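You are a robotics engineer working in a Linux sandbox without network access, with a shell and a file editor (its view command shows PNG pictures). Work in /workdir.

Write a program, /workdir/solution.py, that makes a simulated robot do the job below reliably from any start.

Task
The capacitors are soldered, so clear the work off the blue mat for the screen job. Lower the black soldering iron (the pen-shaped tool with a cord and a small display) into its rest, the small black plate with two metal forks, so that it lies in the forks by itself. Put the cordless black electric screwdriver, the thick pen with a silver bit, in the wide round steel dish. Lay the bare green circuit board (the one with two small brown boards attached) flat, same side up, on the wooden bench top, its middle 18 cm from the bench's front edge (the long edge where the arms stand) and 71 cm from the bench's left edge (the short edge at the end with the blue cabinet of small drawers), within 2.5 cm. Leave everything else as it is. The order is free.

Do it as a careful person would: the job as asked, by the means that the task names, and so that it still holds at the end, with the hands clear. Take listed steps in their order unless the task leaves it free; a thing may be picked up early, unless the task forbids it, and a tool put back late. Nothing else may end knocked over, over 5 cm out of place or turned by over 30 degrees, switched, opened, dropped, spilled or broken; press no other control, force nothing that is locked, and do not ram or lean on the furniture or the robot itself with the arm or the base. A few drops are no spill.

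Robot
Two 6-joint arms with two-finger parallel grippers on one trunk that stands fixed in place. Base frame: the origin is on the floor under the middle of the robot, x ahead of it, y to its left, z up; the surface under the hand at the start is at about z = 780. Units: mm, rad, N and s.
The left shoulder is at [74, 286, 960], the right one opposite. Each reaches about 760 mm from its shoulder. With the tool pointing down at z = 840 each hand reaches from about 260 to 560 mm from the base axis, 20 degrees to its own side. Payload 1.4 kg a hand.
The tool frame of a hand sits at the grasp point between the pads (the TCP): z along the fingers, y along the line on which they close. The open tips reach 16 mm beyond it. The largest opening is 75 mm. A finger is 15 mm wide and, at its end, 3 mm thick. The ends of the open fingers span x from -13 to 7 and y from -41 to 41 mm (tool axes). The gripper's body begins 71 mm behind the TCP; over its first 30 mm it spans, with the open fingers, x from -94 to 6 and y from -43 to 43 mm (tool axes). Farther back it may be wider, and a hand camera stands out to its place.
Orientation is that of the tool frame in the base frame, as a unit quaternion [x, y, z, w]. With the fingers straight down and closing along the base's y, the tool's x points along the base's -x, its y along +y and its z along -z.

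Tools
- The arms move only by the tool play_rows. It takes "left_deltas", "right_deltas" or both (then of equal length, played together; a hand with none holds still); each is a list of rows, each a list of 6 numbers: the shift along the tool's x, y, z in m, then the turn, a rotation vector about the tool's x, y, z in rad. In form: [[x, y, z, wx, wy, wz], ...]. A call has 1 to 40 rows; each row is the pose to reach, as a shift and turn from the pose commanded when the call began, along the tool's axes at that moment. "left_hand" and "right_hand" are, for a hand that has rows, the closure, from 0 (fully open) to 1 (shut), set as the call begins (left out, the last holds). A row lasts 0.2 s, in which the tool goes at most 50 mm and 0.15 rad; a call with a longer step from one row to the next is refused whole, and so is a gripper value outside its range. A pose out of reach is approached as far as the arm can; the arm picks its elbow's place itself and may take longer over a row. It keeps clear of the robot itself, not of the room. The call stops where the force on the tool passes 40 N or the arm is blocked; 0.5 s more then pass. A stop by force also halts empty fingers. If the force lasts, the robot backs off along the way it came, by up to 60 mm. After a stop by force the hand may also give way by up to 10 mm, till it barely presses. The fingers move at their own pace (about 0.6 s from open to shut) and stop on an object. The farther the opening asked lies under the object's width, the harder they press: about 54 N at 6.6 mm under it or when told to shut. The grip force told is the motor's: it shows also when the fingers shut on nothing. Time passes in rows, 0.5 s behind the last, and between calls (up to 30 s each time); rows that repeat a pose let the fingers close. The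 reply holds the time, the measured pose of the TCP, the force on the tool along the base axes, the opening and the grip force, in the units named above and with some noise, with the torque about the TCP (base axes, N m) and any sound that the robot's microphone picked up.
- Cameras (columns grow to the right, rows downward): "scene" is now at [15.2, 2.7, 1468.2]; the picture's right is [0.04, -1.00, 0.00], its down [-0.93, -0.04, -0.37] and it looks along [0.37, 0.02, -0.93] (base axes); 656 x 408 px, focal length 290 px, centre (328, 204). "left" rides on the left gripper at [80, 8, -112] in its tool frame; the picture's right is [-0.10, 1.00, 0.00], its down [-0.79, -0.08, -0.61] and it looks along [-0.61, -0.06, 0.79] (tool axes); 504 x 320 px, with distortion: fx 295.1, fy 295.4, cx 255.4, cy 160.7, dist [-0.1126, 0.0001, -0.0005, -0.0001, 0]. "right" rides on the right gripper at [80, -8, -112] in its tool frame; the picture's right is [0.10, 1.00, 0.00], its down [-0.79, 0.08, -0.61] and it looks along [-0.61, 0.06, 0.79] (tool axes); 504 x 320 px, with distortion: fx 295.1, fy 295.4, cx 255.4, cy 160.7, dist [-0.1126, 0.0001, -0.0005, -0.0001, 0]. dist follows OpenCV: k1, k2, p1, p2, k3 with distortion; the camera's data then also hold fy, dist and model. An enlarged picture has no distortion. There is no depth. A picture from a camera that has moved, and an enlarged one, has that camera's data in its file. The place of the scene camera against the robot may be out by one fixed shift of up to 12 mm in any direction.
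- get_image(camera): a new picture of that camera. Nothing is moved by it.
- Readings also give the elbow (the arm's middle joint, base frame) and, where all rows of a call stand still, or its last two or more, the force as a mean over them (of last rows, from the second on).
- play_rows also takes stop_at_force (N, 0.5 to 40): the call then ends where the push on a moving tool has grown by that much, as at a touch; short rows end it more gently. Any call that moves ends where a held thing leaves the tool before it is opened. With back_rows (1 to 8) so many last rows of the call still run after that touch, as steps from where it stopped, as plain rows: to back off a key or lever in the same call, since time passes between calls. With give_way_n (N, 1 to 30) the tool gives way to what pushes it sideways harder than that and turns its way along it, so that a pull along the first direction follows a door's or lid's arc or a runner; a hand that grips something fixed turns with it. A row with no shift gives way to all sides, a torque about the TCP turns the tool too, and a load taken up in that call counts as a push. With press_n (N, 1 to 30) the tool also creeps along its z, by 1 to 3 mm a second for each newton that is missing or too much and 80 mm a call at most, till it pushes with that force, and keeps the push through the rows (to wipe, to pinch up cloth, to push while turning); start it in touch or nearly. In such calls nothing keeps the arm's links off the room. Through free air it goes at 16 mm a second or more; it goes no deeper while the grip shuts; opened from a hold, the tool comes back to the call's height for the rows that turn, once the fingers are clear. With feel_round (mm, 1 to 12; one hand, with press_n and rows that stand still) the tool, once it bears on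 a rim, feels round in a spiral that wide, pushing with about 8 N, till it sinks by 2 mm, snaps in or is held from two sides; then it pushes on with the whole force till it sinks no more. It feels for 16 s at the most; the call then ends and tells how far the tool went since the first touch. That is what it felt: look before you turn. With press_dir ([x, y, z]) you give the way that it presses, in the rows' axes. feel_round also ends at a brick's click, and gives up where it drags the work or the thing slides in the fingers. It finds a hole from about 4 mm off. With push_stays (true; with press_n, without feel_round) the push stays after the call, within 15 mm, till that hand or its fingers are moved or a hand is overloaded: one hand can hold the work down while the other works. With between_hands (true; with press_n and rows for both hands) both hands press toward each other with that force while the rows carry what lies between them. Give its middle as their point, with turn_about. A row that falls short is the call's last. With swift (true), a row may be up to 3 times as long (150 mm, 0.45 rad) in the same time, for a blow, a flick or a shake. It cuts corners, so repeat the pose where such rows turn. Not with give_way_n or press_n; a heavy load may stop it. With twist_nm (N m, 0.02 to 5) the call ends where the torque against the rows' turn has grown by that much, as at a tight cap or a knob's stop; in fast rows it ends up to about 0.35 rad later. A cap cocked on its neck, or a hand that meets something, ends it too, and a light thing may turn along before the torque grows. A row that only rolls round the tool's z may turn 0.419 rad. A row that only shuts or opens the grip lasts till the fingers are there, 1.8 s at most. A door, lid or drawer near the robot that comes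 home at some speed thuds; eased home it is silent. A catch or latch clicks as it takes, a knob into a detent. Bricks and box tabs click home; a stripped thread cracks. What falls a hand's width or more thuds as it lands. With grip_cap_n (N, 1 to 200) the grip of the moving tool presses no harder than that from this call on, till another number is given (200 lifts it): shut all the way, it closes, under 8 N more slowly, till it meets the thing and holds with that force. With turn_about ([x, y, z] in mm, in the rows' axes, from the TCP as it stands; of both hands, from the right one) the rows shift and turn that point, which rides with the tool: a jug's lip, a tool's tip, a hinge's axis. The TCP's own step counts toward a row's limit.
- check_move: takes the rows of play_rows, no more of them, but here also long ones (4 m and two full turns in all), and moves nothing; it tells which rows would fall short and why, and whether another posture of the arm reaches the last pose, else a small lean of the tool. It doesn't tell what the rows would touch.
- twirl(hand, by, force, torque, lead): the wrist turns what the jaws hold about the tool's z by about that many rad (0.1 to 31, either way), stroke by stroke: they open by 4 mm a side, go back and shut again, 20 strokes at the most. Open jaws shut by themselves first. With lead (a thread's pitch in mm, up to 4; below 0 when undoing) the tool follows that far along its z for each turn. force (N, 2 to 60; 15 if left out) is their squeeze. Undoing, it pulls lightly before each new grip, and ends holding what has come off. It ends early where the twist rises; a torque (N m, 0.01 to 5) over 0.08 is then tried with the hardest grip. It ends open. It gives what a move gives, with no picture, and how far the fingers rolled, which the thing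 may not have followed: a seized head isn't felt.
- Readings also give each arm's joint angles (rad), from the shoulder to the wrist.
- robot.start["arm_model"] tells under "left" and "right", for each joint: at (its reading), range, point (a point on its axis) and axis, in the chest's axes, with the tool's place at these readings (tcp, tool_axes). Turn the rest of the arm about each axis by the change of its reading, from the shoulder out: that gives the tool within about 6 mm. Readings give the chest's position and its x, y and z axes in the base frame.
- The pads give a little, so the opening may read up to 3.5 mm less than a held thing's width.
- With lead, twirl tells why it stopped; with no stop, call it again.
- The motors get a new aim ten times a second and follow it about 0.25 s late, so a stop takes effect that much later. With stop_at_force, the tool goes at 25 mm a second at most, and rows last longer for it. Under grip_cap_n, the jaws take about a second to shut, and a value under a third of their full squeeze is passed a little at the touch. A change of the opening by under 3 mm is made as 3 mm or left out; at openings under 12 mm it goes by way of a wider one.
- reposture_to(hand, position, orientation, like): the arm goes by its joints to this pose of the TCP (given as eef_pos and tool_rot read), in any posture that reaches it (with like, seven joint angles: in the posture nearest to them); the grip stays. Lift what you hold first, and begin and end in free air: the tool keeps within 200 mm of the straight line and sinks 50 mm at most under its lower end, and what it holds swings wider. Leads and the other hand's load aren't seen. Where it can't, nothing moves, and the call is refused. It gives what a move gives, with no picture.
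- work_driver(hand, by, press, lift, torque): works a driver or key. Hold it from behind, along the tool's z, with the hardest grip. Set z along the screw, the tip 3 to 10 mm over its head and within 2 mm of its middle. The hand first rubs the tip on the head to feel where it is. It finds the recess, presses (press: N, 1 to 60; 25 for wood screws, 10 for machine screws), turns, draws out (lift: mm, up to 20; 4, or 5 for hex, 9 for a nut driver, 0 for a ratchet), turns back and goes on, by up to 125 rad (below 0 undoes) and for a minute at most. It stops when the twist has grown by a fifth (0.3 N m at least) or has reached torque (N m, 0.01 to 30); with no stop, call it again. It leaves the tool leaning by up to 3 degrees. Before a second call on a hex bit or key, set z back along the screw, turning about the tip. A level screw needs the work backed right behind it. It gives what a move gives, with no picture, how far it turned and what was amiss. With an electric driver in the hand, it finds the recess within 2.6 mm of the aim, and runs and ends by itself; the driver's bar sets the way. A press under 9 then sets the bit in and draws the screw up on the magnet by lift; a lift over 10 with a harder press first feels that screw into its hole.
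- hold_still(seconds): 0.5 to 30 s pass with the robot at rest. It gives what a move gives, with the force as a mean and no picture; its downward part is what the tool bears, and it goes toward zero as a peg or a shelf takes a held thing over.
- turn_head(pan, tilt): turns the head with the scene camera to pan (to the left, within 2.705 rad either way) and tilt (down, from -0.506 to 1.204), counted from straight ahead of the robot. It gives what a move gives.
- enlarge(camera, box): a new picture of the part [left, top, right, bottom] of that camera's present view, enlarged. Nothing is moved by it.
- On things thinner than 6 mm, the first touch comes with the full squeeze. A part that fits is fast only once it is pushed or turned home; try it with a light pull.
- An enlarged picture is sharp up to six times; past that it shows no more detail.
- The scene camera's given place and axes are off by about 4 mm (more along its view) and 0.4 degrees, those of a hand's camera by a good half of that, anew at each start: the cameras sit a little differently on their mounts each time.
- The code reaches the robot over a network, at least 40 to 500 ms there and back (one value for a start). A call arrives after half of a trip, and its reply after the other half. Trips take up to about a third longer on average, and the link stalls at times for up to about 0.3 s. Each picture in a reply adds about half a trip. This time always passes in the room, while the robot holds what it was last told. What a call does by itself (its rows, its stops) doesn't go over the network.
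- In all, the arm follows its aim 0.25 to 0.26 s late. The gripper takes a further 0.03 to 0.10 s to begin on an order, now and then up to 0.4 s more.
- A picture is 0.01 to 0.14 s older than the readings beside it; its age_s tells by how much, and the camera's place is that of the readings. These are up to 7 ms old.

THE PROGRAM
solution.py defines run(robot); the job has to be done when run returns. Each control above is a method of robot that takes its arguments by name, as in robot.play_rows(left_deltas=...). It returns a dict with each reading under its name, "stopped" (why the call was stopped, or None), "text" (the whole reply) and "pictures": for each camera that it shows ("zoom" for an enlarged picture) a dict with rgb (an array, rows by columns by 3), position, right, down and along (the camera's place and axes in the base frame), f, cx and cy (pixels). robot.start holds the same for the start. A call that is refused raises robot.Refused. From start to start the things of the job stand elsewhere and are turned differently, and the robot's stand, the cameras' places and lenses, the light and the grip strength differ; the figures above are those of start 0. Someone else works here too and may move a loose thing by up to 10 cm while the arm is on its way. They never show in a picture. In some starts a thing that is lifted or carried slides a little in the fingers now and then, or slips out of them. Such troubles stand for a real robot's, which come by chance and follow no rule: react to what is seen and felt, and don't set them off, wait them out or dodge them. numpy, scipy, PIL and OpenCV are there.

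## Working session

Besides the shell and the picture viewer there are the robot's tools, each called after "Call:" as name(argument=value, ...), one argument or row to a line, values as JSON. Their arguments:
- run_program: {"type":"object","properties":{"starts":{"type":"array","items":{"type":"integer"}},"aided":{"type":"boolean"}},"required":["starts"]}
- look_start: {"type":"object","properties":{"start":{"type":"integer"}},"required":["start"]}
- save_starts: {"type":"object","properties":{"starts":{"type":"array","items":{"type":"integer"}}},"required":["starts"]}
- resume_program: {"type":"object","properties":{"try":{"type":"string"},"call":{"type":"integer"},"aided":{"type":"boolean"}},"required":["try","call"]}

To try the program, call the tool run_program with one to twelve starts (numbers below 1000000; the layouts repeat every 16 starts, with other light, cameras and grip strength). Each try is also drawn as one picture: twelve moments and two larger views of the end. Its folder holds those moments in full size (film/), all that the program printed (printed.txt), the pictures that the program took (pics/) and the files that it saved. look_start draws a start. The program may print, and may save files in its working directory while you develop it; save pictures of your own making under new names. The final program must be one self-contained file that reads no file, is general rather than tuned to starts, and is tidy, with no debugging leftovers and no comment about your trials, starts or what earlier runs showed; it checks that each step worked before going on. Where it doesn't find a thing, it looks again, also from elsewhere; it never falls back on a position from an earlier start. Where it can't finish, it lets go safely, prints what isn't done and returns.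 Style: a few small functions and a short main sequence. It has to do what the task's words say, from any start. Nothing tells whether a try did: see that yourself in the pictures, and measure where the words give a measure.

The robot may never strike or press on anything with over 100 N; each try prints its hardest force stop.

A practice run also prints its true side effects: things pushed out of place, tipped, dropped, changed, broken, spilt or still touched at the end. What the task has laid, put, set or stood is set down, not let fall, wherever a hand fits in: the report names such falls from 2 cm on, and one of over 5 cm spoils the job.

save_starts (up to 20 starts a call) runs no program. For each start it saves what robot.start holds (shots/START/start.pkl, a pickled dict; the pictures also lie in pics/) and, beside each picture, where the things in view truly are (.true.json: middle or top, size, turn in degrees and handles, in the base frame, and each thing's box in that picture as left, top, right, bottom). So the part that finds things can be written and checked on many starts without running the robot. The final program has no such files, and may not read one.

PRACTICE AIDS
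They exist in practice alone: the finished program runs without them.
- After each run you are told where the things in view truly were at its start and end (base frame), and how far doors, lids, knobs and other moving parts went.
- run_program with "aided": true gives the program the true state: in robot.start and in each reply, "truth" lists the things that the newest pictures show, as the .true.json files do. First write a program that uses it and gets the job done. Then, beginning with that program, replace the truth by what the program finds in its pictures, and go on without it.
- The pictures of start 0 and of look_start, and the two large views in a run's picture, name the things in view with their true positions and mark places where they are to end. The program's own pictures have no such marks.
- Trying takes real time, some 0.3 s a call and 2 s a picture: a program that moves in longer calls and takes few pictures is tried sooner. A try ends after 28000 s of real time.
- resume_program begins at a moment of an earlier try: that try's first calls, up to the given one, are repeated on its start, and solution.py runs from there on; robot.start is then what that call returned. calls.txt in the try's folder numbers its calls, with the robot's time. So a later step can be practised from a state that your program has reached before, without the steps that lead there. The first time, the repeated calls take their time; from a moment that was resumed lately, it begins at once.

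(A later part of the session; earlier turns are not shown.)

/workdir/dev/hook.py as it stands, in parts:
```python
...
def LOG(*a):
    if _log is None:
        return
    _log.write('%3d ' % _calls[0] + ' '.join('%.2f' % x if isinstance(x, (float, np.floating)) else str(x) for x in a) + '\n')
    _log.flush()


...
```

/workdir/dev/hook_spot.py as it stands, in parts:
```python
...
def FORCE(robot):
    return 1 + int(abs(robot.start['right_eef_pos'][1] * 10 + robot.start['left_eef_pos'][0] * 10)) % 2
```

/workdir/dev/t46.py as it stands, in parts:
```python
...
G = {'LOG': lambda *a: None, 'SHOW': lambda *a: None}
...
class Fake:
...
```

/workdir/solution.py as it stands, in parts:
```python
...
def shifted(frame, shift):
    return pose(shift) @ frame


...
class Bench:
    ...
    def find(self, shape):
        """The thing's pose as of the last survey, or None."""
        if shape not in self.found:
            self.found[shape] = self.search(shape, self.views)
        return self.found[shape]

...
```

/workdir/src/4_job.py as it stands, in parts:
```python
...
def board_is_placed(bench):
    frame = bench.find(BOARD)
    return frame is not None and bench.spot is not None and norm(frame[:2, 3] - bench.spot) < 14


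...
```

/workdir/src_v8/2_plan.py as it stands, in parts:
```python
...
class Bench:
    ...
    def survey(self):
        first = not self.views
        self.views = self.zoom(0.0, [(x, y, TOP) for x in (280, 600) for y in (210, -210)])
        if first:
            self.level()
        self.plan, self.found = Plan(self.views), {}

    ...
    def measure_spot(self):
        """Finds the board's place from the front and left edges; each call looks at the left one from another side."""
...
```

```bash
cd /workdir && cat > dev/t47.py <<'E'
"""offline: each survey's view of the dish, with the roll as measured"""
import sys, glob, numpy as np, cv2
sys.path.insert(0, '/workdir/dev'); import util
from t46 import G, Fake
tiles = []
for d in sys.argv[1:]:
    out = []; G['LOG'] = lambda *a: out.append(a)
    r = Fake(d); b = G['Bench'](r); b.survey(); b.measure_spot()
    while r.scenes:
        name = r.scenes[0].split('/')[-1][:3]
        b.survey(); out.clear()
        f = G['in_dish'](b)
        if f is None: print(d, name, 'not in dish'); continue
        roll = G['roll_of'](f, b.views)
        print(d, name, f[:3, 3].round(1), round(G['yaw_of'](f)), 'pitch', round(np.degrees(np.arcsin(f[2,0]))), 'roll', roll, [a for a in out if a[0] == 'roll'], 'share', [round(a[-1], 2) for a in out if a[0].startswith('screwdriver placed')])
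        pts = G['place'](f, G['grid']((-115, 100), (-22, 22), 0.35, 0.0))
        im = G['from_above'](b.views, pts)[0].clip(0, 255).astype(np.uint8).transpose(1, 0, 2)[::-1, :, ::-1].copy()
        cv2.putText(im, f'{d[-4:]} {name} roll {roll}', (4, 16), 0, .55, (0, 0, 255), 2); tiles.append(im)
while len(tiles) % 2: tiles.append(tiles[0] * 0)
cv2.imwrite('/workdir/v/a.png', np.vstack([np.hstack(tiles[i:i+2]) for i in range(0, len(tiles), 2)]))
E
cd dev && python3 t47.py ../runs/029_start2004 ../runs/029_start2007
```

```text
../runs/029_start2004 071 not in dish
../runs/029_start2004 122 not in dish
../runs/029_start2004 168 not in dish
../runs/029_start2004 215 [264.1  34.6 820.2] -135 pitch -15 roll 90 [('roll', np.int64(-35), np.float64(0.02186053249277395))] share [np.float64(0.91)]
../runs/029_start2004 262 [270.8  29.3 820.6] -135 pitch -15 roll 90 [('roll', np.int64(-55), np.float64(0.16558718459298374))] share [np.float64(0.82)]
../runs/029_start2004 302 [275.3  32.1 821.7] -133 pitch -15 roll 90 [('roll', np.int64(-25), np.float64(0.1681926888995585))] share [np.float64(0.85)]
../runs/029_start2004 324 [275.3  32.1 821.7] -133 pitch -15 roll 90 [('roll', np.int64(-55), np.float64(0.09350627955942767))] share [np.float64(0.86)]
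../runs/029_start2004 366 [271.6  36.1 821.7] -132 pitch -15 roll 90 [('roll', np.int64(-60), np.float64(0.41244685436404116))] share [np.float64(0.81)]
../runs/029_start2004 387 [271.6  36.2 821.7] -132 pitch -15 roll 90 [('roll', np.int64(-55), np.float64(0.26559433087142137))] share [np.float64(0.81)]
../runs/029_start2004 422 [281.6  28.6 822.3] -134 pitch -15 roll 5 [('roll', np.int64(5), np.float64(5.998587275158946))] share [np.float64(0.9)]
../runs/029_start2007 068 not in dish
../runs/029_start2007 122 not in dish
../runs/029_start2007 168 not in dish
../runs/029_start2007 216 [276.1   4.9 822.3] -122 pitch -15 roll 90 [('roll', np.int64(-35), np.float64(0.022412935515107858))] share [np.float64(0.8)]
../runs/029_start2007 239 [276.1   4.9 822.3] -122 pitch -15 roll 90 [('roll', np.int64(-35), np.float64(0.07045941944325987))] share [np.float64(0.81)]
../runs/029_start2007 279 [272.5   5.3 821.9] -121 pitch -15 roll 90 [('roll', np.int64(-80), np.float64(0.5006909742602326))] share [np.float64(0.84)]
../runs/029_start2007 317 [272.4   2.2 821.1] -120 pitch -15 roll 90 [('roll', np.int64(0), np.float64(1.5772062578686))] share [np.float64(0.81)]
../runs/029_start2007 357 [2.731e+02 8.000e-01 8.208e+02] -120 pitch -15 roll 5 [('roll', np.int64(5), np.float64(11.20240101672289))] share [np.float64(0.87)]
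```

View /workdir/v/a.png

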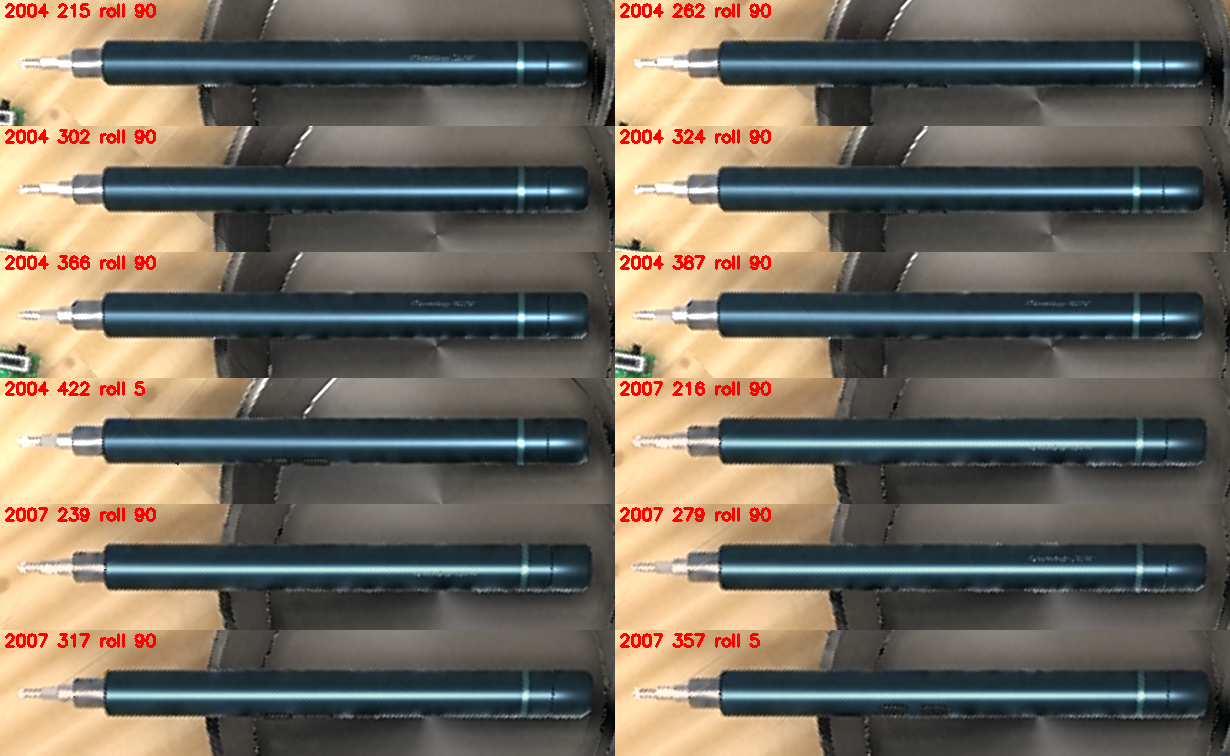

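```bash
cd /workdir && cat dev/hook.py && cat dev/sum.py && sed -i 's/bench.spot) < 14/bench.spot) < 12/' src/4_job.py && grep -n "bench.spot) <" src/4_job.py && cat > dev/hook_moved.py <<'E'


_transfer = transfer
_rng = [None]


def transfer(arms, bench, job):
    if _rng[0] is None:
        _rng[0] = np.random.default_rng(int(abs(bench.robot.start['right_eef_pos'][1] * 100)))
    shape = job.shape if job.tries == 1 else job.holder if job.tries == 2 else None
    if shape is not None and bench.find(shape) is not None:
        a, r = _rng[0].uniform(0, 2 * np.pi), _rng[0].uniform(20, 100)
        bench.found[shape] = shifted(bench.find(shape), (r * np.cos(a), r * np.sin(a), 0))
        LOG('FAKE', shape.name, r * np.cos(a), r * np.sin(a))
        print('FAKE', shape.name, round(r * np.cos(a)), round(r * np.sin(a)))
    _transfer(arms, bench, job)
E
cat src/*.py dev/hook.py dev/hook_moved.py > solution.py && python3 -c "import solution" && rm -rf __pycache__
```

```text
# ======== dev hooks
import time as _time, traceback as _tb
np.set_printoptions(precision=1, suppress=True, linewidth=220)
_log = None
_shown = [0]
_calls = [0]


def LOG(*a):
    if _log is None:
        return
    _log.write('%3d ' % _calls[0] + ' '.join('%.2f' % x if isinstance(x, (float, np.floating)) else str(x) for x in a) + '\n')
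    _log.flush()


def SHOW(view, *items):
    if _log is None:
        return
    k = 1.5
    im = cv2.resize(view.rgb.clip(0, 255).astype(np.uint8)[:, :, ::-1], None, fx=k, fy=k, interpolation=cv2.INTER_CUBIC)
    hid = cv2.resize(view.hidden, None, fx=k, fy=k, interpolation=cv2.INTER_NEAREST)
    cv2.drawContours(im, cv2.findContours(hid, cv2.RETR_LIST, cv2.CHAIN_APPROX_SIMPLE)[0], -1, (255, 0, 255), 1)
    for shape, frame in zip(items[::2], items[1::2]):
        for p in (view.pixels(shape.outline(frame, view)) + 0.5) * k - 0.5:
            if abs(p).max() < 1e4:
                cv2.circle(im, (int(round(p[0])), int(round(p[1]))), 1, (0, 0, 255), -1)
    cv2.imwrite('show_%02d_c%03d.jpg' % (_shown[0], _calls[0]), im)
    np.savez('view_%02d_c%03d.npz' % (_shown[0], _calls[0]), rgb=view.rgb.clip(0, 255).astype(np.uint8), hidden=np.packbits(view.hidden), camera=view.camera, focal=view.focal,
             centre=view.centre, bend=view.bend, frames=np.array(items[1::2]), names=np.array([s.name for s in items[::2]]))
    _shown[0] += 1


class _Spy:
    def __init__(s, robot):
        s._r, s.start, s.Refused = robot, robot.start, robot.Refused
        s._raw = open('raw.txt', 'w')
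        s._seen = {}

    def __getattr__(s, name):
        def call(**kw):
            r = getattr(s._r, name)(**kw)
            _calls[0] += 1
            if name in ('get_image', 'enlarge') and r.get('truth'):
                t = r['truth']
                t = t['things'] if isinstance(t, dict) else t
                now = {x['name']: (x.get('centre'), x.get('yaw'), x.get('tilt')) for x in t if x['name'] in ('soldering iron', 'electric screwdriver', 'green circuit board', 'steel parts dish', 'soldering iron rest', 'wire nippers')}
                now.update({x['name']: x.get('now') for x in t if x['name'].startswith(('screwdriver', 'iron '))})
                sd = [x for x in t if x['name'] == 'electric screwdriver']
                if sd and sd[0]['tilt'] == 0:
                    fr = inverse(pose(sd[0]['centre'], sd[0]['yaw']))
                    now.update({x['name'] + ' at': str(place(fr, x['centre'])) + str(x.get('size')) for x in t if x['name'].startswith('screwdriver') and 'key' in x['name']})
                new = {k: v for k, v in now.items() if s._seen.get(k) != v}
                s._seen.update(new)
                if new:
                    LOG('  TRUTH', new)
            if name == 'play_rows':
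                side = 'left' if 'left_deltas' in kw else 'right'
                s._raw.write(repr((_calls[0], side, kw[side + '_deltas'][-1], r[side + '_eef_pos'], r[side + '_tool_rot'], r[side + '_joint angles'],
                                   r[side + '_wrist_force'], r[side + '_finger_gap'], r[side + '_grip_force'], r['stopped'], r['time_s'])) + '\n')
                s._raw.flush()
                if r['stopped'] or 'sound' in r['text'] or 'short' in r['text']:
                    LOG('!! TEXT', ' | '.join(l for l in r['text'].split('\n') if not l.startswith(('left_', 'right_', 'chest', 'head', 'time'))))
            return r
        return call


_run = run


def run(robot):
    global _log
    _log = open('log.txt', 'w')
    t = _time.time()
    try:
        _run(_Spy(robot))
    except Exception:
        LOG(_tb.format_exc())
        raise
    LOG('real time', _time.time() - t, 'cpu', _time.process_time())
import sys,re,glob
for run in sys.argv[1:]:
    out=[]
    for l in open(run+'/log.txt'):
        w=l.split()
        if len(w)<2: out.append(l.strip()); continue
        if w[1]=='refit': out.append('fit'+w[-1][1:])
        elif w[1]=='down': out.append('dn%.1f'%float(w[2]))
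        elif w[1]=='choose': 
            c=w[0]+' '+w[2][0].upper()+'/'.join(w[3:7])+'>'+w[-1].split('.')[0]
            if out and out[-1].startswith('fit') : c='/'.join(w[4:7])
            out.append(c)
        elif w[1]=='holder': out.append('holder'+w[-1][1:])
        elif w[1]=='in': out.append('hand['+','.join('%.0f'%float(x) for x in re.findall(r'-?\d+\.\d*',l.split('[')[1].split(']')[0]))+']'+w[-1][1:])
        elif w[1]=='put': out.append('put'+w[-1])
        elif w[1]=='TROUBLE': out.append('TROUBLE('+('slip' if 'left the tool' in l else ' '.join(w[2:])[:60])+')')
        elif w[1]=='DONE': out.append('DONE%d'%(l.count(',')+1 if "[]" not in l else 0))
        elif w[1]=='JOB': out.append('\n  ['+w[2]+']')
        elif w[1]=='roll': out.append('roll%s/%s'%(w[2],w[3]))
        elif w[1]=='check' and 'short' in l: out.append('x')
        elif w[1]=='!!' and 'left the tool' not in l: out.append('!!'+w[0]+re.sub(r".*(stopped|out of reach|heard)",r"\1",l.strip())[:50])
        elif w[1]=='match' and float(w[2])<0.4: out.append('nomatch'+w[2])
        elif not w[0].isdigit(): out.append(l.strip()[:100])
    print(run.split('/')[-1],' '.join(out))
64:    return frame is not None and bench.spot is not None and norm(frame[:2, 3] - bench.spot) < 12
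```

Call:
run_program(
  starts=[108,109,110,111,118,119],
  aided=true,
)

```text
start 108: the program ran to its end; ended at 721 s after 463 calls; force stops 0; side effects: none; picture: runs/030_start108/film.png
truly, at the start (base frame, mm): soldering iron middle [519.0, -50.0, 797.0], turned -89.0 degrees; soldering iron cradle top [410.0, -170.0, 806.0], turned -90.0 degrees; electric screwdriver middle [552.0, -74.0, 790.0], turned -135.0 degrees; steel parts dish middle [253.0, -68.0, 801.0], turned 151.0 degrees; green circuit board middle [560.0, 87.0, 789.0], turned -55.0 degrees; workbench front strip top [305.0, 50.0, 780.0], turned -90.0 degrees; soldering iron rest middle [410.0, -170.0, 802.0], turned -90.0 degrees; brown power board middle [491.0, 115.0, 792.0], turned to -0.0 degrees (shut -12.0, open 35.0); four-wire ribbon middle [508.0, 121.0, 788.0], turned to 0.0 degrees (shut -35.0, open 5.0); brown headphone board middle [520.0, 152.0, 786.0], turned to 0.0 degrees (shut -30.0, open 30.0); wire nippers middle [582.0, -105.0, 786.0], turned -90.0 degrees; nippers handle middle [598.0, -141.0, 788.0], turned to -0.0 degrees (shut 0.0, open 21.0); narrow sorting mat middle [610.0, -226.0, 782.0], turned -90.0 degrees; tester key middle [495.0, 316.0, 807.0], slid to -0.0 (shut 0.0, open 2.0); volume wheel middle [591.0, 108.0, 790.0], turned to -0.0 degrees (shut 0.0, open 240.0); tester spring contact middle [476.0, 365.0, 790.0], slid to -0.0 (shut 0.0, open 2.0)
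truly, at the end (base frame, mm): soldering iron middle [411.0, -145.0, 812.0], turned -90.0 degrees; soldering iron cradle top [410.0, -170.0, 806.0], turned -90.0 degrees; electric screwdriver middle [275.0, -52.0, 821.0], turned -137.0 degrees; steel parts dish middle [253.0, -68.0, 801.0], turned 151.0 degrees; green circuit board middle [364.0, 189.0, 787.0], turned -55.0 degrees; workbench front strip top [305.0, 50.0, 780.0], turned -90.0 degrees; old 10 F capacitor c9 middle [273.0, 243.0, 789.0], turned -50.0 degrees; old 100 F capacitor c10 middle [298.0, 250.0, 783.0], turned -72.0 degrees; old 100 F capacitor c11 middle [301.0, 243.0, 783.0], turned -71.0 degrees; brown headphone board middle [324.0, 255.0, 784.0], turned to -0.9 degrees (shut -30.0, open 30.0); old 100 F capacitor c8 middle [290.0, 224.0, 792.0], turned -50.0 degrees; brown power board middle [296.0, 218.0, 790.0], turned to -0.0 degrees (shut -12.0, open 35.0); solder wire dispenser middle [476.0, 494.0, 788.0], turned -87.0 degrees; four-wire ribbon middle [313.0, 224.0, 786.0], turned to 0.9 degrees (shut -35.0, open 5.0); old 33 F capacitor c7 middle [299.0, 213.0, 790.0], turned -50.0 degrees; iron temperature key middle [412.0, -220.0, 817.0], slid to -0.0 (shut 0.0, open 1.0)
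truly, parts that move: brown power board turns from -12 (shut) to 35 (open) degrees: -0 at the start, -0 to -0 on the way, -0 at the end; four-wire ribbon turns from -35 (shut) to 5 (open) degrees: 0 at the start, 0 to 0.9 on the way, 0.9 at the end; brown headphone board turns from -30 (shut) to 30 (open) degrees: 0 at the start, -0.9 to 0 on the way, -0.9 at the end; nippers handle turns from 0 (shut) to 21 (open) degrees: -0 at the start, -0 to -0 on the way, -0 at the end; tester key slides from 0 (shut) to 2 (open) mm: -0 at the start, -0 to -0 on the way, -0 at the end; volume wheel turns from 0 (shut) to 240 (open) degrees: -0 at the start, -0 to -0 on the way, 0 at the end; tester spring contact slides from 0 (shut) to 2 (open) mm: -0 at the start, -0 to -0 on the way, -0 at the end; handheld battery drawer slides from 0 (shut) to 58 (open) mm: 0.1 at the start, 0 to 0.1 on the way, 0 at the end
FAKE circuit board 15 92
Could not lay the circuit board on the bench yet: it is not where it was seen.
FAKE soldering iron 23 32
Could not lower the soldering iron into its rest yet: it is not where it was seen.
FAKE iron's rest 39 -56
Could not lower the soldering iron into its rest yet: the iron's rest has been moved.
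FAKE screwdriver 47 55
Could not put the screwdriver in the dish yet: it is not where it was seen.
FAKE steel dish -37 11
Could not put the screwdriver in the dish yet: the move was stopped (stopped in row 4 (right hand): the held thing left the tool; the commanded pose is now the measured one).

start 109: the program ran to its end; ended at 491 s after 314 calls; force stops 0; side effects: none; picture: runs/030_start109/film.png
truly, at the start (base frame, mm): soldering iron middle [519.0, -100.0, 797.0], turned -89.0 degrees; soldering iron cradle top [410.0, -220.0, 806.0], turned -90.0 degrees; electric screwdriver middle [552.0, -124.0, 790.0], turned -135.0 degrees; steel parts dish middle [260.0, -73.0, 801.0], turned -20.0 degrees; green circuit board middle [560.0, 37.0, 789.0], turned -55.0 degrees; workbench front strip top [305.0, 0.0, 780.0], turned -90.0 degrees; soldering iron rest middle [410.0, -220.0, 802.0], turned -90.0 degrees; brown power board middle [491.0, 65.0, 792.0], turned to -0.0 degrees (shut -12.0, open 35.0); four-wire ribbon middle [508.0, 71.0, 788.0], turned to 0.0 degrees (shut -35.0, open 5.0); brown headphone board middle [520.0, 102.0, 786.0], turned to 0.0 degrees (shut -30.0, open 30.0); wire nippers middle [582.0, -155.0, 786.0], turned -90.0 degrees; tester key middle [495.0, 266.0, 807.0], slid to -0.0 (shut 0.0, open 2.0); nippers handle middle [598.0, -191.0, 788.0], turned to -0.0 degrees (shut 0.0, open 21.0); volume wheel middle [591.0, 58.0, 790.0], turned to -0.0 degrees (shut 0.0, open 240.0); narrow sorting mat middle [610.0, -276.0, 782.0], turned -90.0 degrees; tester spring contact middle [476.0, 315.0, 790.0], slid to -0.0 (shut 0.0, open 2.0)
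truly, at the end (base frame, mm): soldering iron middle [411.0, -190.0, 812.0], turned -92.0 degrees; soldering iron cradle top [410.0, -220.0, 806.0], turned -90.0 degrees; electric screwdriver middle [282.0, -50.0, 821.0], turned -135.0 degrees; steel parts dish middle [260.0, -73.0, 801.0], turned -20.0 degrees; green circuit board middle [364.0, 140.0, 787.0], turned -55.0 degrees; workbench front strip top [305.0, 0.0, 780.0], turned -90.0 degrees; solder wire dispenser middle [476.0, 444.0, 788.0], turned -87.0 degrees; iron temperature key middle [408.0, -265.0, 817.0], slid to -0.0 (shut 0.0, open 1.0); tweezers leg middle [463.0, 642.0, 783.0], turned to -0.0 degrees (shut 0.0, open 4.0); brown headphone board middle [326.0, 205.0, 784.0], turned to 1.0 degrees (shut -30.0, open 30.0); tweezers middle [468.0, 631.0, 783.0], turned -86.0 degrees; case screw middle [486.0, -410.0, 782.0], turned 180.0 degrees; brown power board middle [296.0, 168.0, 790.0], turned to -0.0 degrees (shut -12.0, open 35.0); tester spring contact middle [476.0, 315.0, 790.0], slid to -0.0 (shut 0.0, open 2.0); iron heat key middle [410.0, -215.0, 817.0], slid to -0.0 (shut 0.0, open 1.0); soldering iron rest middle [410.0, -220.0, 802.0], turned -90.0 degrees
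truly, parts that move: brown power board turns from -12 (shut) to 35 (open) degrees: -0 at the start, -0 to -0 on the way, -0 at the end; four-wire ribbon turns from -35 (shut) to 5 (open) degrees: 0 at the start, -1.9 to 0 on the way, -1.8 at the end; brown headphone board turns from -30 (shut) to 30 (open) degrees: 0 at the start, 0 to 1 on the way, 1 at the end; tester key slides from 0 (shut) to 2 (open) mm: -0 at the start, -0 to -0 on the way, -0 at the end; nippers handle turns from 0 (shut) to 21 (open) degrees: -0 at the start, -0 to -0 on the way, -0 at the end; volume wheel turns from 0 (shut) to 240 (open) degrees: -0 at the start, -0 to -0 on the way, 0 at the end; tester spring contact slides from 0 (shut) to 2 (open) mm: -0 at the start, -0 to -0 on the way, -0 at the end; handheld battery drawer slides from 0 (shut) to 58 (open) mm: 0.1 at the start, 0 to 0.1 on the way, 0 at the end
FAKE circuit board 57 54
Could not lay the circuit board on the bench yet: it is not where it was seen.
FAKE soldering iron 60 43
Could not lower the soldering iron into its rest yet: it is not where it was seen.
FAKE iron's rest 29 -91
Could not lower the soldering iron into its rest yet: the iron's rest has been moved.
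FAKE screwdriver 30 20
Could not put the screwdriver in the dish yet: it is not where it was seen.
FAKE steel dish 7 66
Could not put the screwdriver in the dish yet: the steel dish has been moved.

start 110: the program ran to its end; ended at 731 s after 404 calls; force stops 0; side effects: none; picture: runs/030_start110/film.png
truly, at the start (base frame, mm): soldering iron middle [519.0, -50.0, 797.0], turned -89.0 degrees; soldering iron cradle top [410.0, -170.0, 806.0], turned -90.0 degrees; electric screwdriver middle [552.0, -74.0, 790.0], turned -135.0 degrees; steel parts dish middle [263.0, 2.0, 801.0], turned 89.0 degrees; green circuit board middle [560.0, 87.0, 789.0], turned -55.0 degrees; workbench front strip top [305.0, 50.0, 780.0], turned -90.0 degrees; soldering iron rest middle [410.0, -170.0, 802.0], turned -90.0 degrees; brown power board middle [491.0, 115.0, 792.0], turned to -0.0 degrees (shut -12.0, open 35.0); four-wire ribbon middle [508.0, 121.0, 788.0], turned to 0.0 degrees (shut -35.0, open 5.0); brown headphone board middle [520.0, 152.0, 786.0], turned to 0.0 degrees (shut -30.0, open 30.0); wire nippers middle [582.0, -105.0, 786.0], turned -90.0 degrees; nippers handle middle [598.0, -141.0, 788.0], turned to -0.0 degrees (shut 0.0, open 21.0); narrow sorting mat middle [610.0, -226.0, 782.0], turned -90.0 degrees; tester key middle [495.0, 316.0, 807.0], slid to -0.0 (shut 0.0, open 2.0); volume wheel middle [591.0, 108.0, 790.0], turned to -0.0 degrees (shut 0.0, open 240.0); tester spring contact middle [476.0, 365.0, 790.0], slid to -0.0 (shut 0.0, open 2.0)
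truly, at the end (base frame, mm): soldering iron middle [410.0, -142.0, 812.0], turned -92.0 degrees; soldering iron cradle top [410.0, -170.0, 806.0], turned -90.0 degrees; electric screwdriver middle [284.0, 23.0, 821.0], turned -134.0 degrees; steel parts dish middle [263.0, 2.0, 801.0], turned 89.0 degrees; green circuit board middle [363.0, 185.0, 787.0], turned -55.0 degrees; workbench front strip top [305.0, 50.0, 780.0], turned -90.0 degrees; old 10 F capacitor c9 middle [272.0, 239.0, 789.0], turned -50.0 degrees; old 100 F capacitor c10 middle [299.0, 247.0, 785.0], turned -74.0 degrees; old 100 F capacitor c11 middle [302.0, 240.0, 785.0], turned -69.0 degrees; brown headphone board middle [325.0, 251.0, 784.0], turned to -0.7 degrees (shut -30.0, open 30.0); old 100 F capacitor c8 middle [288.0, 220.0, 792.0], turned -50.0 degrees; brown power board middle [295.0, 214.0, 790.0], turned to -0.3 degrees (shut -12.0, open 35.0); solder wire dispenser middle [476.0, 494.0, 788.0], turned -87.0 degrees; four-wire ribbon middle [312.0, 220.0, 786.0], turned to -1.3 degrees (shut -35.0, open 5.0); old 33 F capacitor c7 middle [298.0, 209.0, 790.0], turned -50.0 degrees; tweezers leg middle [463.0, 692.0, 783.0], turned to -0.0 degrees (shut 0.0, open 4.0)
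truly, parts that move: brown power board turns from -12 (shut) to 35 (open) degrees: -0 at the start, -0.3 to -0 on the way, -0.3 at the end; four-wire ribbon turns from -35 (shut) to 5 (open) degrees: 0 at the start, -1.4 to 0 on the way, -1.3 at the end; brown headphone board turns from -30 (shut) to 30 (open) degrees: 0 at the start, -0.7 to 0 on the way, -0.7 at the end; nippers handle turns from 0 (shut) to 21 (open) degrees: -0 at the start, -0 to -0 on the way, -0 at the end; tester key slides from 0 (shut) to 2 (open) mm: -0 at the start, -0 to -0 on the way, -0 at the end; volume wheel turns from 0 (shut) to 240 (open) degrees: -0 at the start, -0 to -0 on the way, 0 at the end; tester spring contact slides from 0 (shut) to 2 (open) mm: -0 at the start, -0 to -0 on the way, -0 at the end; handheld battery drawer slides from 0 (shut) to 58 (open) mm: 0.1 at the start, 0 to 0.1 on the way, 0 at the end
FAKE circuit board -42 -28
Could not lay the circuit board on the bench yet: it is not where it was seen.
Could not lay the circuit board on the bench yet: the fingers met something on their way down.
Could not lay the circuit board on the bench yet: the fingers met something on their way down.
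FAKE soldering iron 14 -90
Could not lower the soldering iron into its rest yet: it is not where it was seen.
FAKE iron's rest 25 -70
Could not lower the soldering iron into its rest yet: the iron's rest has been moved.
FAKE screwdriver 37 -46
Could not put the screwdriver in the dish yet: it is not where it was seen.
FAKE steel dish -41 -48
Could not put the screwdriver in the dish yet: the steel dish has been moved.

start 111: the program ran to its end; ended at 1536 s after 896 calls; force stops 0; side effects: driver tipped; picture: runs/030_start111/film.png
truly, at the start (base frame, mm): soldering iron middle [519.0, -100.0, 797.0], turned -89.0 degrees; soldering iron cradle top [410.0, -220.0, 806.0], turned -90.0 degrees; electric screwdriver middle [552.0, -124.0, 790.0], turned -135.0 degrees; steel parts dish middle [285.0, -35.0, 801.0], turned 165.0 degrees; green circuit board middle [560.0, 37.0, 789.0], turned -55.0 degrees; workbench front strip top [305.0, 0.0, 780.0], turned -90.0 degrees; soldering iron rest middle [410.0, -220.0, 802.0], turned -90.0 degrees; brown power board middle [491.0, 65.0, 792.0], turned to -0.0 degrees (shut -12.0, open 35.0); four-wire ribbon middle [508.0, 71.0, 788.0], turned to 0.0 degrees (shut -35.0, open 5.0); brown headphone board middle [520.0, 102.0, 786.0], turned to 0.0 degrees (shut -30.0, open 30.0); wire nippers middle [582.0, -155.0, 786.0], turned -90.0 degrees; nippers handle middle [598.0, -191.0, 788.0], turned to -0.0 degrees (shut 0.0, open 21.0); tester key middle [495.0, 266.0, 807.0], slid to -0.0 (shut 0.0, open 2.0); volume wheel middle [591.0, 58.0, 790.0], turned to -0.0 degrees (shut 0.0, open 240.0); narrow sorting mat middle [610.0, -276.0, 782.0], turned -90.0 degrees; tester spring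 contact middle [476.0, 315.0, 790.0], slid to -0.0 (shut 0.0, open 2.0)
truly, at the end (base frame, mm): soldering iron middle [411.0, -191.0, 812.0], turned -91.0 degrees; soldering iron cradle top [410.0, -220.0, 806.0], turned -90.0 degrees; electric screwdriver middle [317.0, -17.0, 822.0], turned -124.0 degrees; steel parts dish middle [285.0, -35.0, 801.0], turned 164.0 degrees; green circuit board middle [364.0, 130.0, 787.0], turned -55.0 degrees; workbench front strip top [305.0, 0.0, 780.0], turned -90.0 degrees; solder wire dispenser middle [476.0, 444.0, 788.0], turned -87.0 degrees; iron temperature key middle [410.0, -266.0, 817.0], slid to -0.0 (shut 0.0, open 1.0); tweezers leg middle [463.0, 642.0, 783.0], turned to -0.0 degrees (shut 0.0, open 4.0); tweezers middle [468.0, 631.0, 783.0], turned -86.0 degrees; case screw middle [486.0, -410.0, 782.0], turned 180.0 degrees; brown headphone board middle [325.0, 195.0, 784.0], turned to 2.8 degrees (shut -30.0, open 30.0); iron heat key middle [411.0, -216.0, 817.0], slid to -0.0 (shut 0.0, open 1.0); soldering iron rest middle [410.0, -220.0, 802.0], turned -90.0 degrees; brown power board middle [295.0, 158.0, 790.0], turned to 0.1 degrees (shut -12.0, open 35.0); four-wire ribbon middle [313.0, 164.0, 786.0], turned to -2.3 degrees (shut -35.0, open 5.0)
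truly, parts that move: brown power board turns from -12 (shut) to 35 (open) degrees: -0 at the start, -0 to 0.1 on the way, 0.1 at the end; four-wire ribbon turns from -35 (shut) to 5 (open) degrees: 0 at the start, -2.3 to 0 on the way, -2.3 at the end; brown headphone board turns from -30 (shut) to 30 (open) degrees: 0 at the start, 0 to 2.8 on the way, 2.8 at the end; nippers handle turns from 0 (shut) to 21 (open) degrees: -0 at the start, -0 to -0 on the way, -0 at the end; tester key slides from 0 (shut) to 2 (open) mm: -0 at the start, -0 to -0 on the way, -0 at the end; volume wheel turns from 0 (shut) to 240 (open) degrees: -0 at the start, -0 to -0 on the way, 0 at the end; tester spring contact slides from 0 (shut) to 2 (open) mm: -0 at the start, -0 to -0 on the way, -0 at the end; handheld battery drawer slides from 0 (shut) to 58 (open) mm: 0.1 at the start, 0 to 0.1 on the way, 0 at the end
FAKE circuit board -32 -70
Could not lay the circuit board on the bench yet: it is not where it was seen.
FAKE soldering iron -9 -64
Could not lower the soldering iron into its rest yet: it is not where it was seen.
FAKE iron's rest 12 19
Could not lower the soldering iron into its rest yet: the iron's rest has been moved.
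FAKE screwdriver 49 33
Could not put the screwdriver in the dish yet: it is not where it was seen.
FAKE steel dish 23 59
Could not put the screwdriver in the dish yet: the fingers met something on their way down.
Could not put the screwdriver in the dish yet: the fingers met something on their way down.
Could not put the screwdriver in the dish yet: the fingers met something on their way down.
Could not put the screwdriver in the dish yet: the fingers met something on their way down.
Could not put the screwdriver in the dish yet: the fingers met something on their way down.
Could not put the screwdriver in the dish yet: the fingers met something on their way down.
Could not put the screwdriver in the dish yet: the fingers met something on their way down.
Could not put the screwdriver in the dish yet: the fingers met something on their way down.
Could not put the screwdriver in the dish yet: the fingers met something on their way down.
Could not leave the screwdriver the right way up yet: it is not where it was seen.
Could not leave the screwdriver the right way up yet: it is not where it was seen.
Could not leave the screwdriver the right way up yet: it is not where it was seen.
Could not leave the screwdriver the right way up yet: it is not where it was seen.
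Could not leave the screwdriver the right way up yet: it is not where it was seen.
Could not leave the screwdriver the right way up yet: it is not where it was seen.
Could not leave the screwdriver the right way up yet: it is not where it was seen.
Could not leave the screwdriver the right way up yet: it is not where it was seen.
Could not leave the screwdriver the right way up yet: it is not where it was seen.
Not done: leave the screwdriver the right way up.

start 118: the program ran to its end; ended at 562 s after 313 calls; force stops 0; side effects: none; picture: runs/030_start118/film.png
truly, at the start (base frame, mm): soldering iron middle [569.0, -99.0, 797.0], turned -89.0 degrees; soldering iron cradle top [460.0, -220.0, 806.0], turned -90.0 degrees; electric screwdriver middle [602.0, -124.0, 790.0], turned -135.0 degrees; steel parts dish middle [305.0, -57.0, 801.0], turned -98.0 degrees; green circuit board middle [610.0, 37.0, 789.0], turned -55.0 degrees; workbench front strip top [355.0, 0.0, 780.0], turned -90.0 degrees; soldering iron rest middle [460.0, -220.0, 802.0], turned -90.0 degrees; brown power board middle [541.0, 65.0, 792.0], turned to -0.0 degrees (shut -12.0, open 35.0); four-wire ribbon middle [558.0, 71.0, 788.0], turned to 0.0 degrees (shut -35.0, open 5.0); brown headphone board middle [570.0, 102.0, 786.0], turned to 0.0 degrees (shut -30.0, open 30.0); wire nippers middle [632.0, -155.0, 786.0], turned -90.0 degrees; tester key middle [545.0, 266.0, 807.0], slid to -0.0 (shut 0.0, open 2.0); nippers handle middle [648.0, -191.0, 788.0], turned to -0.0 degrees (shut 0.0, open 21.0); volume wheel middle [641.0, 58.0, 790.0], turned to -0.0 degrees (shut 0.0, open 240.0); tester spring contact middle [526.0, 315.0, 790.0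], slid to -0.0 (shut 0.0, open 2.0); narrow sorting mat middle [660.0, -276.0, 782.0], turned -90.0 degrees
truly, at the end (base frame, mm): soldering iron middle [461.0, -194.0, 812.0], turned -90.0 degrees; soldering iron cradle top [460.0, -220.0, 806.0], turned -90.0 degrees; electric screwdriver middle [327.0, -34.0, 821.0], turned -134.0 degrees; steel parts dish middle [305.0, -57.0, 801.0], turned -98.0 degrees; green circuit board middle [404.0, 130.0, 787.0], turned -55.0 degrees; workbench front strip top [355.0, 0.0, 780.0], turned -90.0 degrees; old 100 F capacitor c10 middle [340.0, 191.0, 785.0], turned -73.0 degrees; old 100 F capacitor c11 middle [342.0, 184.0, 785.0], turned -71.0 degrees; solder wire dispenser middle [526.0, 444.0, 788.0], turned -87.0 degrees; brown headphone board middle [365.0, 195.0, 784.0], turned to -0.2 degrees (shut -30.0, open 30.0); brown power board middle [335.0, 158.0, 790.0], turned to 0.0 degrees (shut -12.0, open 35.0); tweezers leg middle [513.0, 642.0, 783.0], turned to -0.0 degrees (shut 0.0, open 4.0); tweezers middle [518.0, 631.0, 783.0], turned -86.0 degrees; four-wire ribbon middle [353.0, 165.0, 786.0], turned to -1.0 degrees (shut -35.0, open 5.0)
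truly, parts that move: brown power board turns from -12 (shut) to 35 (open) degrees: -0 at the start, -0 to -0 on the way, 0 at the end; four-wire ribbon turns from -35 (shut) to 5 (open) degrees: 0 at the start, -1 to 1.1 on the way, -1 at the end; brown headphone board turns from -30 (shut) to 30 (open) degrees: 0 at the start, -0.3 to 0 on the way, -0.2 at the end; tester key slides from 0 (shut) to 2 (open) mm: -0 at the start, -0 to -0 on the way, -0 at the end; nippers handle turns from 0 (shut) to 21 (open) degrees: -0 at the start, -0 to -0 on the way, -0 at the end; volume wheel turns from 0 (shut) to 240 (open) degrees: -0 at the start, -0 to -0 on the way, 0 at the end; tester spring contact slides from 0 (shut) to 2 (open) mm: -0 at the start, -0 to -0 on the way, -0 at the end; handheld battery drawer slides from 0 (shut) to 58 (open) mm: 0.1 at the start, 0 to 0.1 on the way, 0 at the end
FAKE circuit board 10 54
Could not lay the circuit board on the bench yet: it is not where it was seen.
FAKE soldering iron -12 70
Could not lower the soldering iron into its rest yet: it is not where it was seen.
FAKE iron's rest -8 69
Could not lower the soldering iron into its rest yet: the iron's rest has been moved.
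FAKE screwdriver 17 -36
Could not put the screwdriver in the dish yet: it is not where it was seen.
FAKE steel dish -24 -73
Could not put the screwdriver in the dish yet: the steel dish has been moved.

start 119: the program ran to its end; ended at 622 s after 403 calls; force stops 0; side effects: none; picture: runs/030_start119/film.png
truly, at the start (base frame, mm): soldering iron middle [519.0, 0.0, 797.0], turned -89.0 degrees; soldering iron cradle top [410.0, -120.0, 806.0], turned -90.0 degrees; electric screwdriver middle [552.0, -24.0, 790.0], turned -135.0 degrees; steel parts dish middle [261.0, -20.0, 801.0], turned 85.0 degrees; green circuit board middle [560.0, 137.0, 789.0], turned -55.0 degrees; workbench front strip top [305.0, 100.0, 780.0], turned -90.0 degrees; soldering iron rest middle [410.0, -120.0, 802.0], turned -90.0 degrees; brown power board middle [491.0, 165.0, 792.0], turned to -0.0 degrees (shut -12.0, open 35.0); four-wire ribbon middle [508.0, 171.0, 788.0], turned to 0.0 degrees (shut -35.0, open 5.0); brown headphone board middle [520.0, 202.0, 786.0], turned to 0.0 degrees (shut -30.0, open 30.0); tester key middle [495.0, 366.0, 807.0], slid to -0.0 (shut 0.0, open 2.0); volume wheel middle [591.0, 158.0, 790.0], turned to -0.0 degrees (shut 0.0, open 240.0); tester spring contact middle [476.0, 415.0, 790.0], slid to -0.0 (shut 0.0, open 2.0); wire nippers middle [582.0, -55.0, 786.0], turned -90.0 degrees; parts tester middle [514.0, 390.0, 793.0], turned -90.0 degrees; large silicone mat middle [622.0, 104.0, 783.0], turned -90.0 degrees
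truly, at the end (base frame, mm): soldering iron middle [411.0, -92.0, 812.0], turned -91.0 degrees; soldering iron cradle top [411.0, -120.0, 806.0], turned -91.0 degrees; electric screwdriver middle [280.0, 15.0, 822.0], turned -121.0 degrees; steel parts dish middle [261.0, -20.0, 801.0], turned 85.0 degrees; green circuit board middle [362.0, 249.0, 787.0], turned -56.0 degrees; workbench front strip top [305.0, 100.0, 780.0], turned -90.0 degrees; old 10 F capacitor c9 middle [271.0, 303.0, 789.0], turned -50.0 degrees; old 100 F capacitor c10 middle [298.0, 311.0, 785.0], turned -73.0 degrees; old 100 F capacitor c11 middle [300.0, 304.0, 785.0], turned -78.0 degrees; old 100 F capacitor c8 middle [287.0, 284.0, 792.0], turned -50.0 degrees; brown headphone board middle [324.0, 314.0, 784.0], turned to -2.7 degrees (shut -30.0, open 30.0); brown power board middle [293.0, 278.0, 790.0], turned to 0.0 degrees (shut -12.0, open 35.0); old 33 F capacitor c7 middle [297.0, 273.0, 790.0], turned -50.0 degrees; four-wire ribbon middle [311.0, 284.0, 786.0], turned to -0.6 degrees (shut -35.0, open 5.0); old 10 F capacitor c4 middle [332.0, 229.0, 786.0], turned -56.0 degrees; old 100 F capacitor c5 middle [373.0, 259.0, 786.0], turned -56.0 degrees
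truly, parts that move: brown power board turns from -12 (shut) to 35 (open) degrees: -0 at the start, -0 to -0 on the way, 0 at the end; four-wire ribbon turns from -35 (shut) to 5 (open) degrees: 0 at the start, -0.6 to 1 on the way, -0.6 at the end; brown headphone board turns from -30 (shut) to 30 (open) degrees: 0 at the start, -5.3 to 0 on the way, -2.7 at the end; tester key slides from 0 (shut) to 2 (open) mm: -0 at the start, -0 to -0 on the way, -0 at the end; volume wheel turns from 0 (shut) to 240 (open) degrees: -0 at the start, -0 to -0 on the way, 0 at the end; tester spring contact slides from 0 (shut) to 2 (open) mm: -0 at the start, -0 to -0 on the way, -0 at the end; handheld battery drawer slides from 0 (shut) to 58 (open) mm: 0.1 at the start, 0 to 0.1 on the way, 0 at the end; desoldering gun switch turns from -12 (shut) to 12 (open) degrees: -12 at the start, -12 to -12 on the way, -12 at the end
FAKE circuit board -55 10
Could not lay the circuit board on the bench yet: it is not where it was seen.
FAKE soldering iron 20 -72
FAKE iron's rest -67 63
Could not lower the soldering iron into its rest yet: the iron's rest has been moved.
Could not lower the soldering iron into its rest yet: it is not between the fingers.
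FAKE screwdriver 38 -66
Could not put the screwdriver in the dish yet: it is not where it was seen.
FAKE steel dish -18 -71
Could not put the screwdriver in the dish yet: the steel dish has been moved.
```

```bash
cd /workdir && python3 dev/sum.py runs/030_start111 runs/030_start110 runs/030_start119 | cut -c1-260
```

```text
030_start111 nomatch0.01 nomatch0.25 
  [lay] 17 R0.36/0/22/0>-55 fit.06 TROUBLE(it is not where it was seen) 
  [lay] 35 R0.36/0/37/0>-55 fit.82 0/37/0 nomatch0.23 nomatch0.23 fit.82 dn-0.6 hand[-0,0,-1,-0,0,0].88 put-0.83 
  [lower] 83 R0.36/180/25/0>-89 fit.27 !!90out of reach, approached as far as the arm can: ro TROUBLE(it is not where it was seen) 
  [lower] 101 R0.36/180/25/0>-89 fit.77 180/25/0 fit.96 dn0.8 hand[1,-0,-2,0,-1,-0].69 holder.06 TROUBLE(the iron's rest has been moved) 
  [lower] 161 R0.36/180/31/0>-89 fit.64 180/28/0 fit.90 dn1.2 hand[0,-0,-1,0,-1,-0].58 holder.87 put0.77 
  [put] 216 R0.36/180/31/0>-134 fit.16 TROUBLE(it is not where it was seen) 
  [put] 234 R0.36/180/16/0>-134 fit.56 180/16/0 fit.61 dn22.3 TROUBLE(the fingers met something on their way down) 
  [put] 263 R0.36/180/28/0>-134 fit.61 180/28/0 fit.74 dn25.4 TROUBLE(the fingers met something on their way down) 
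  [put] 292 R0.36/180/10/0>-134 fit.60 180/10/0 fit.60 dn7.4 TROUBLE(the fingers met something on their way down) 
  [put] 328 R0.36/180/16/0>-134 fit.61 180/16/0 fit.61 dn22.6 TROUBLE(the fingers met something on their way down) 
  [put] 357 R0.36/180/28/0>-134 fit.69 180/28/0 fit.59 dn15.2 TROUBLE(the fingers met something on their way down) 
  [put] 387 R0.36/180/10/0>-134 fit.58 180/10/0 fit.60 dn7.7 TROUBLE(the fingers met something on their way down) 
  [put] 424 R0.36/180/16/0>-134 fit.59 180/16/0 fit.59 dn22.1 TROUBLE(the fingers met something on their way down) 
  [put] 453 R0.36/180/28/0>-134 fit.62 180/28/0 fit.76 dn14.4 TROUBLE(the fingers met something on their way down) 
  [put] 485 R0.36/180/10/0>-134 fit.65 180/10/0 fit.69 dn24.7 TROUBLE(the fingers met something on their way down) 
  [put] 514 R0.36/180/16/0>-134 fit.56 180/16/0 fit.60 dn0.9 hand[-0,0,-0,0,-0,-0].79 holder.00 put-1.56 roll-55/0.41 
  [leave] roll-55/0.41 fit.65 fit.78 dn3.2 roll20/0.96 
  [leave] roll20/0.96 fit.62 fit.22 TROUBLE(it is not where it was seen) roll15/1.49 
  [leave] roll15/1.49 fit.65 fit.23 TROUBLE(it is not where it was seen) roll20/1.36 
  [leave] roll20/1.36 fit.68 fit.22 TROUBLE(it is not where it was seen) roll15/1.01 
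  [leave] roll15/1.01 fit.69 fit.28 TROUBLE(it is not where it was seen) roll20/1.09 
  [leave] roll20/1.09 fit.65 fit.27 TROUBLE(it is not where it was seen) roll20/0.96 
  [leave] roll20/0.96 fit.65 fit.16 TROUBLE(it is not where it was seen) roll20/1.03 
  [leave] roll20/1.03 fit.62 fit.18 TROUBLE(it is not where it was seen) roll15/1.20 
  [leave] roll15/1.20 fit.66 fit.71 dn1.5 roll-55/0.47 
  [leave] roll-55/0.47 fit.66 fit.68 dn1.2 roll-70/0.55 
  [leave] roll-70/0.55 fit.61 nomatch0.20 nomatch0.21 fit.18 TROUBLE(it is not where it was seen) roll-70/0.25 
  [leave] roll-70/0.25 fit.66 nomatch0.22 nomatch0.39 fit.28 !!889out of reach, approached as far as the arm can: ro TROUBLE(it is not where it was seen) roll-70/0.44
030_start110 
  [lay] 17 L0.36/0/13/0>-55 fit.31 !!24out of reach, approached as far as the arm can: ro TROUBLE(it is not where it was seen) 
  [lay] 35 L0.36/0/25/0>-54 fit.87 0/25/0 fit.90 dn16.0 TROUBLE(the fingers met something on their way down) 
  [lay] 66 L0.36/0/25/0>-55 fit.87 0/25/0 fit.87 dn12.5 TROUBLE(the fingers met something on their way down) 
  [lay] 99 L0.36/0/22/0>-54 fit.90 0/22/0 fit.87 dn0.3 hand[-0,0,-3,-0,0,-0].95 put0.10 
  [lower] 153 R0.36/180/25/0>-90 fit.53 180/25/0 fit.22 TROUBLE(it is not where it was seen) 
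  [lower] 177 R0.36/180/25/0>-90 fit.65 180/25/0 fit.95 dn0.5 hand[-0,-0,-0,0,-1,-0].91 holder.17 TROUBLE(the iron's rest has been moved) 
  [lower] 224 R0.36/180/25/0>-90 fit.65 180/25/0 fit.98 dn-0.5 hand[0,0,-1,0,-1,-0].92 holder.78 put-0.25 
  [put] x x 274 R0.36/180/19/0>-119 fit.75 x x x x x x 286 R0.36/180/28/0>-110 fit.15 TROUBLE(it is not where it was seen) 
  [put] x x x 307 R0.36/180/16/0>-164 fit.57 x x x x 317 R0.36/180/16/0>-104 fit.58 dn1.1 hand[1,-0,-1,0,-3,-0].95 holder.06 TROUBLE(the steel dish has been moved) 
  [put] 360 R0.36/180/16/0>-134 fit.59 180/16/0 fit.62 dn0.5 hand[-0,0,0,0,-0,-0].89 holder.99 put0.26 roll0/11.90 roll0/11.90
030_start119 
  [lay] 17 L0.36/0/10/0>-55 fit.17 TROUBLE(it is not where it was seen) 
  [lay] 35 L0.36/0/13/0>-55 fit.93 0/13/0 fit.94 dn0.1 hand[-0,2,-0,-0,0,-0].98 put-1.07 
  [lower] 82 R0.36/180/25/-8>-90 fit.41 180/25/0 fit.39 dn-2.4 hand[-0,-0,1,0,-0,-0].01 holder.61 put5.35 
  [lower] 128 R0.36/180/25/0>-89 fit.87 180/25/0 fit.80 dn-0.2 hand[1,-0,-1,0,1,0].76 holder.07 TROUBLE(the iron's rest has been moved) 
  [lower] 177 R0.36/180/25/0>-89 fit.47 180/25/0 fit.44 dn-0.0 TROUBLE(it is not between the fingers) 
  [lower] 212 R0.36/180/25/0>-90 fit.91 180/25/0 fit.80 dn0.2 hand[0,-0,-1,0,-1,-0].75 holder.52 put-0.50 
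  [put] x x 262 R0.36/180/25/0>-119 fit.35 x x x x 281 R0.36/180/34/-16>-109 fit.23 TROUBLE(it is not where it was seen) 
  [put] x x x x 303 R0.36/180/22/0>-104 fit.56 x x x x 313 R0.36/180/22/0>-104 fit.67 dn0.5 hand[0,0,-0,-0,-0,0].73 holder.06 TROUBLE(the steel dish has been moved) 
  [put] x x 355 R0.36/180/22/0>-120 fit.58 x x 363 R0.36/180/22/0>-120 fit.63 dn1.0 hand[0,0,-1,0,-0,0].69 holder.90 put4.03 roll0/11.07 roll0/11.07
```

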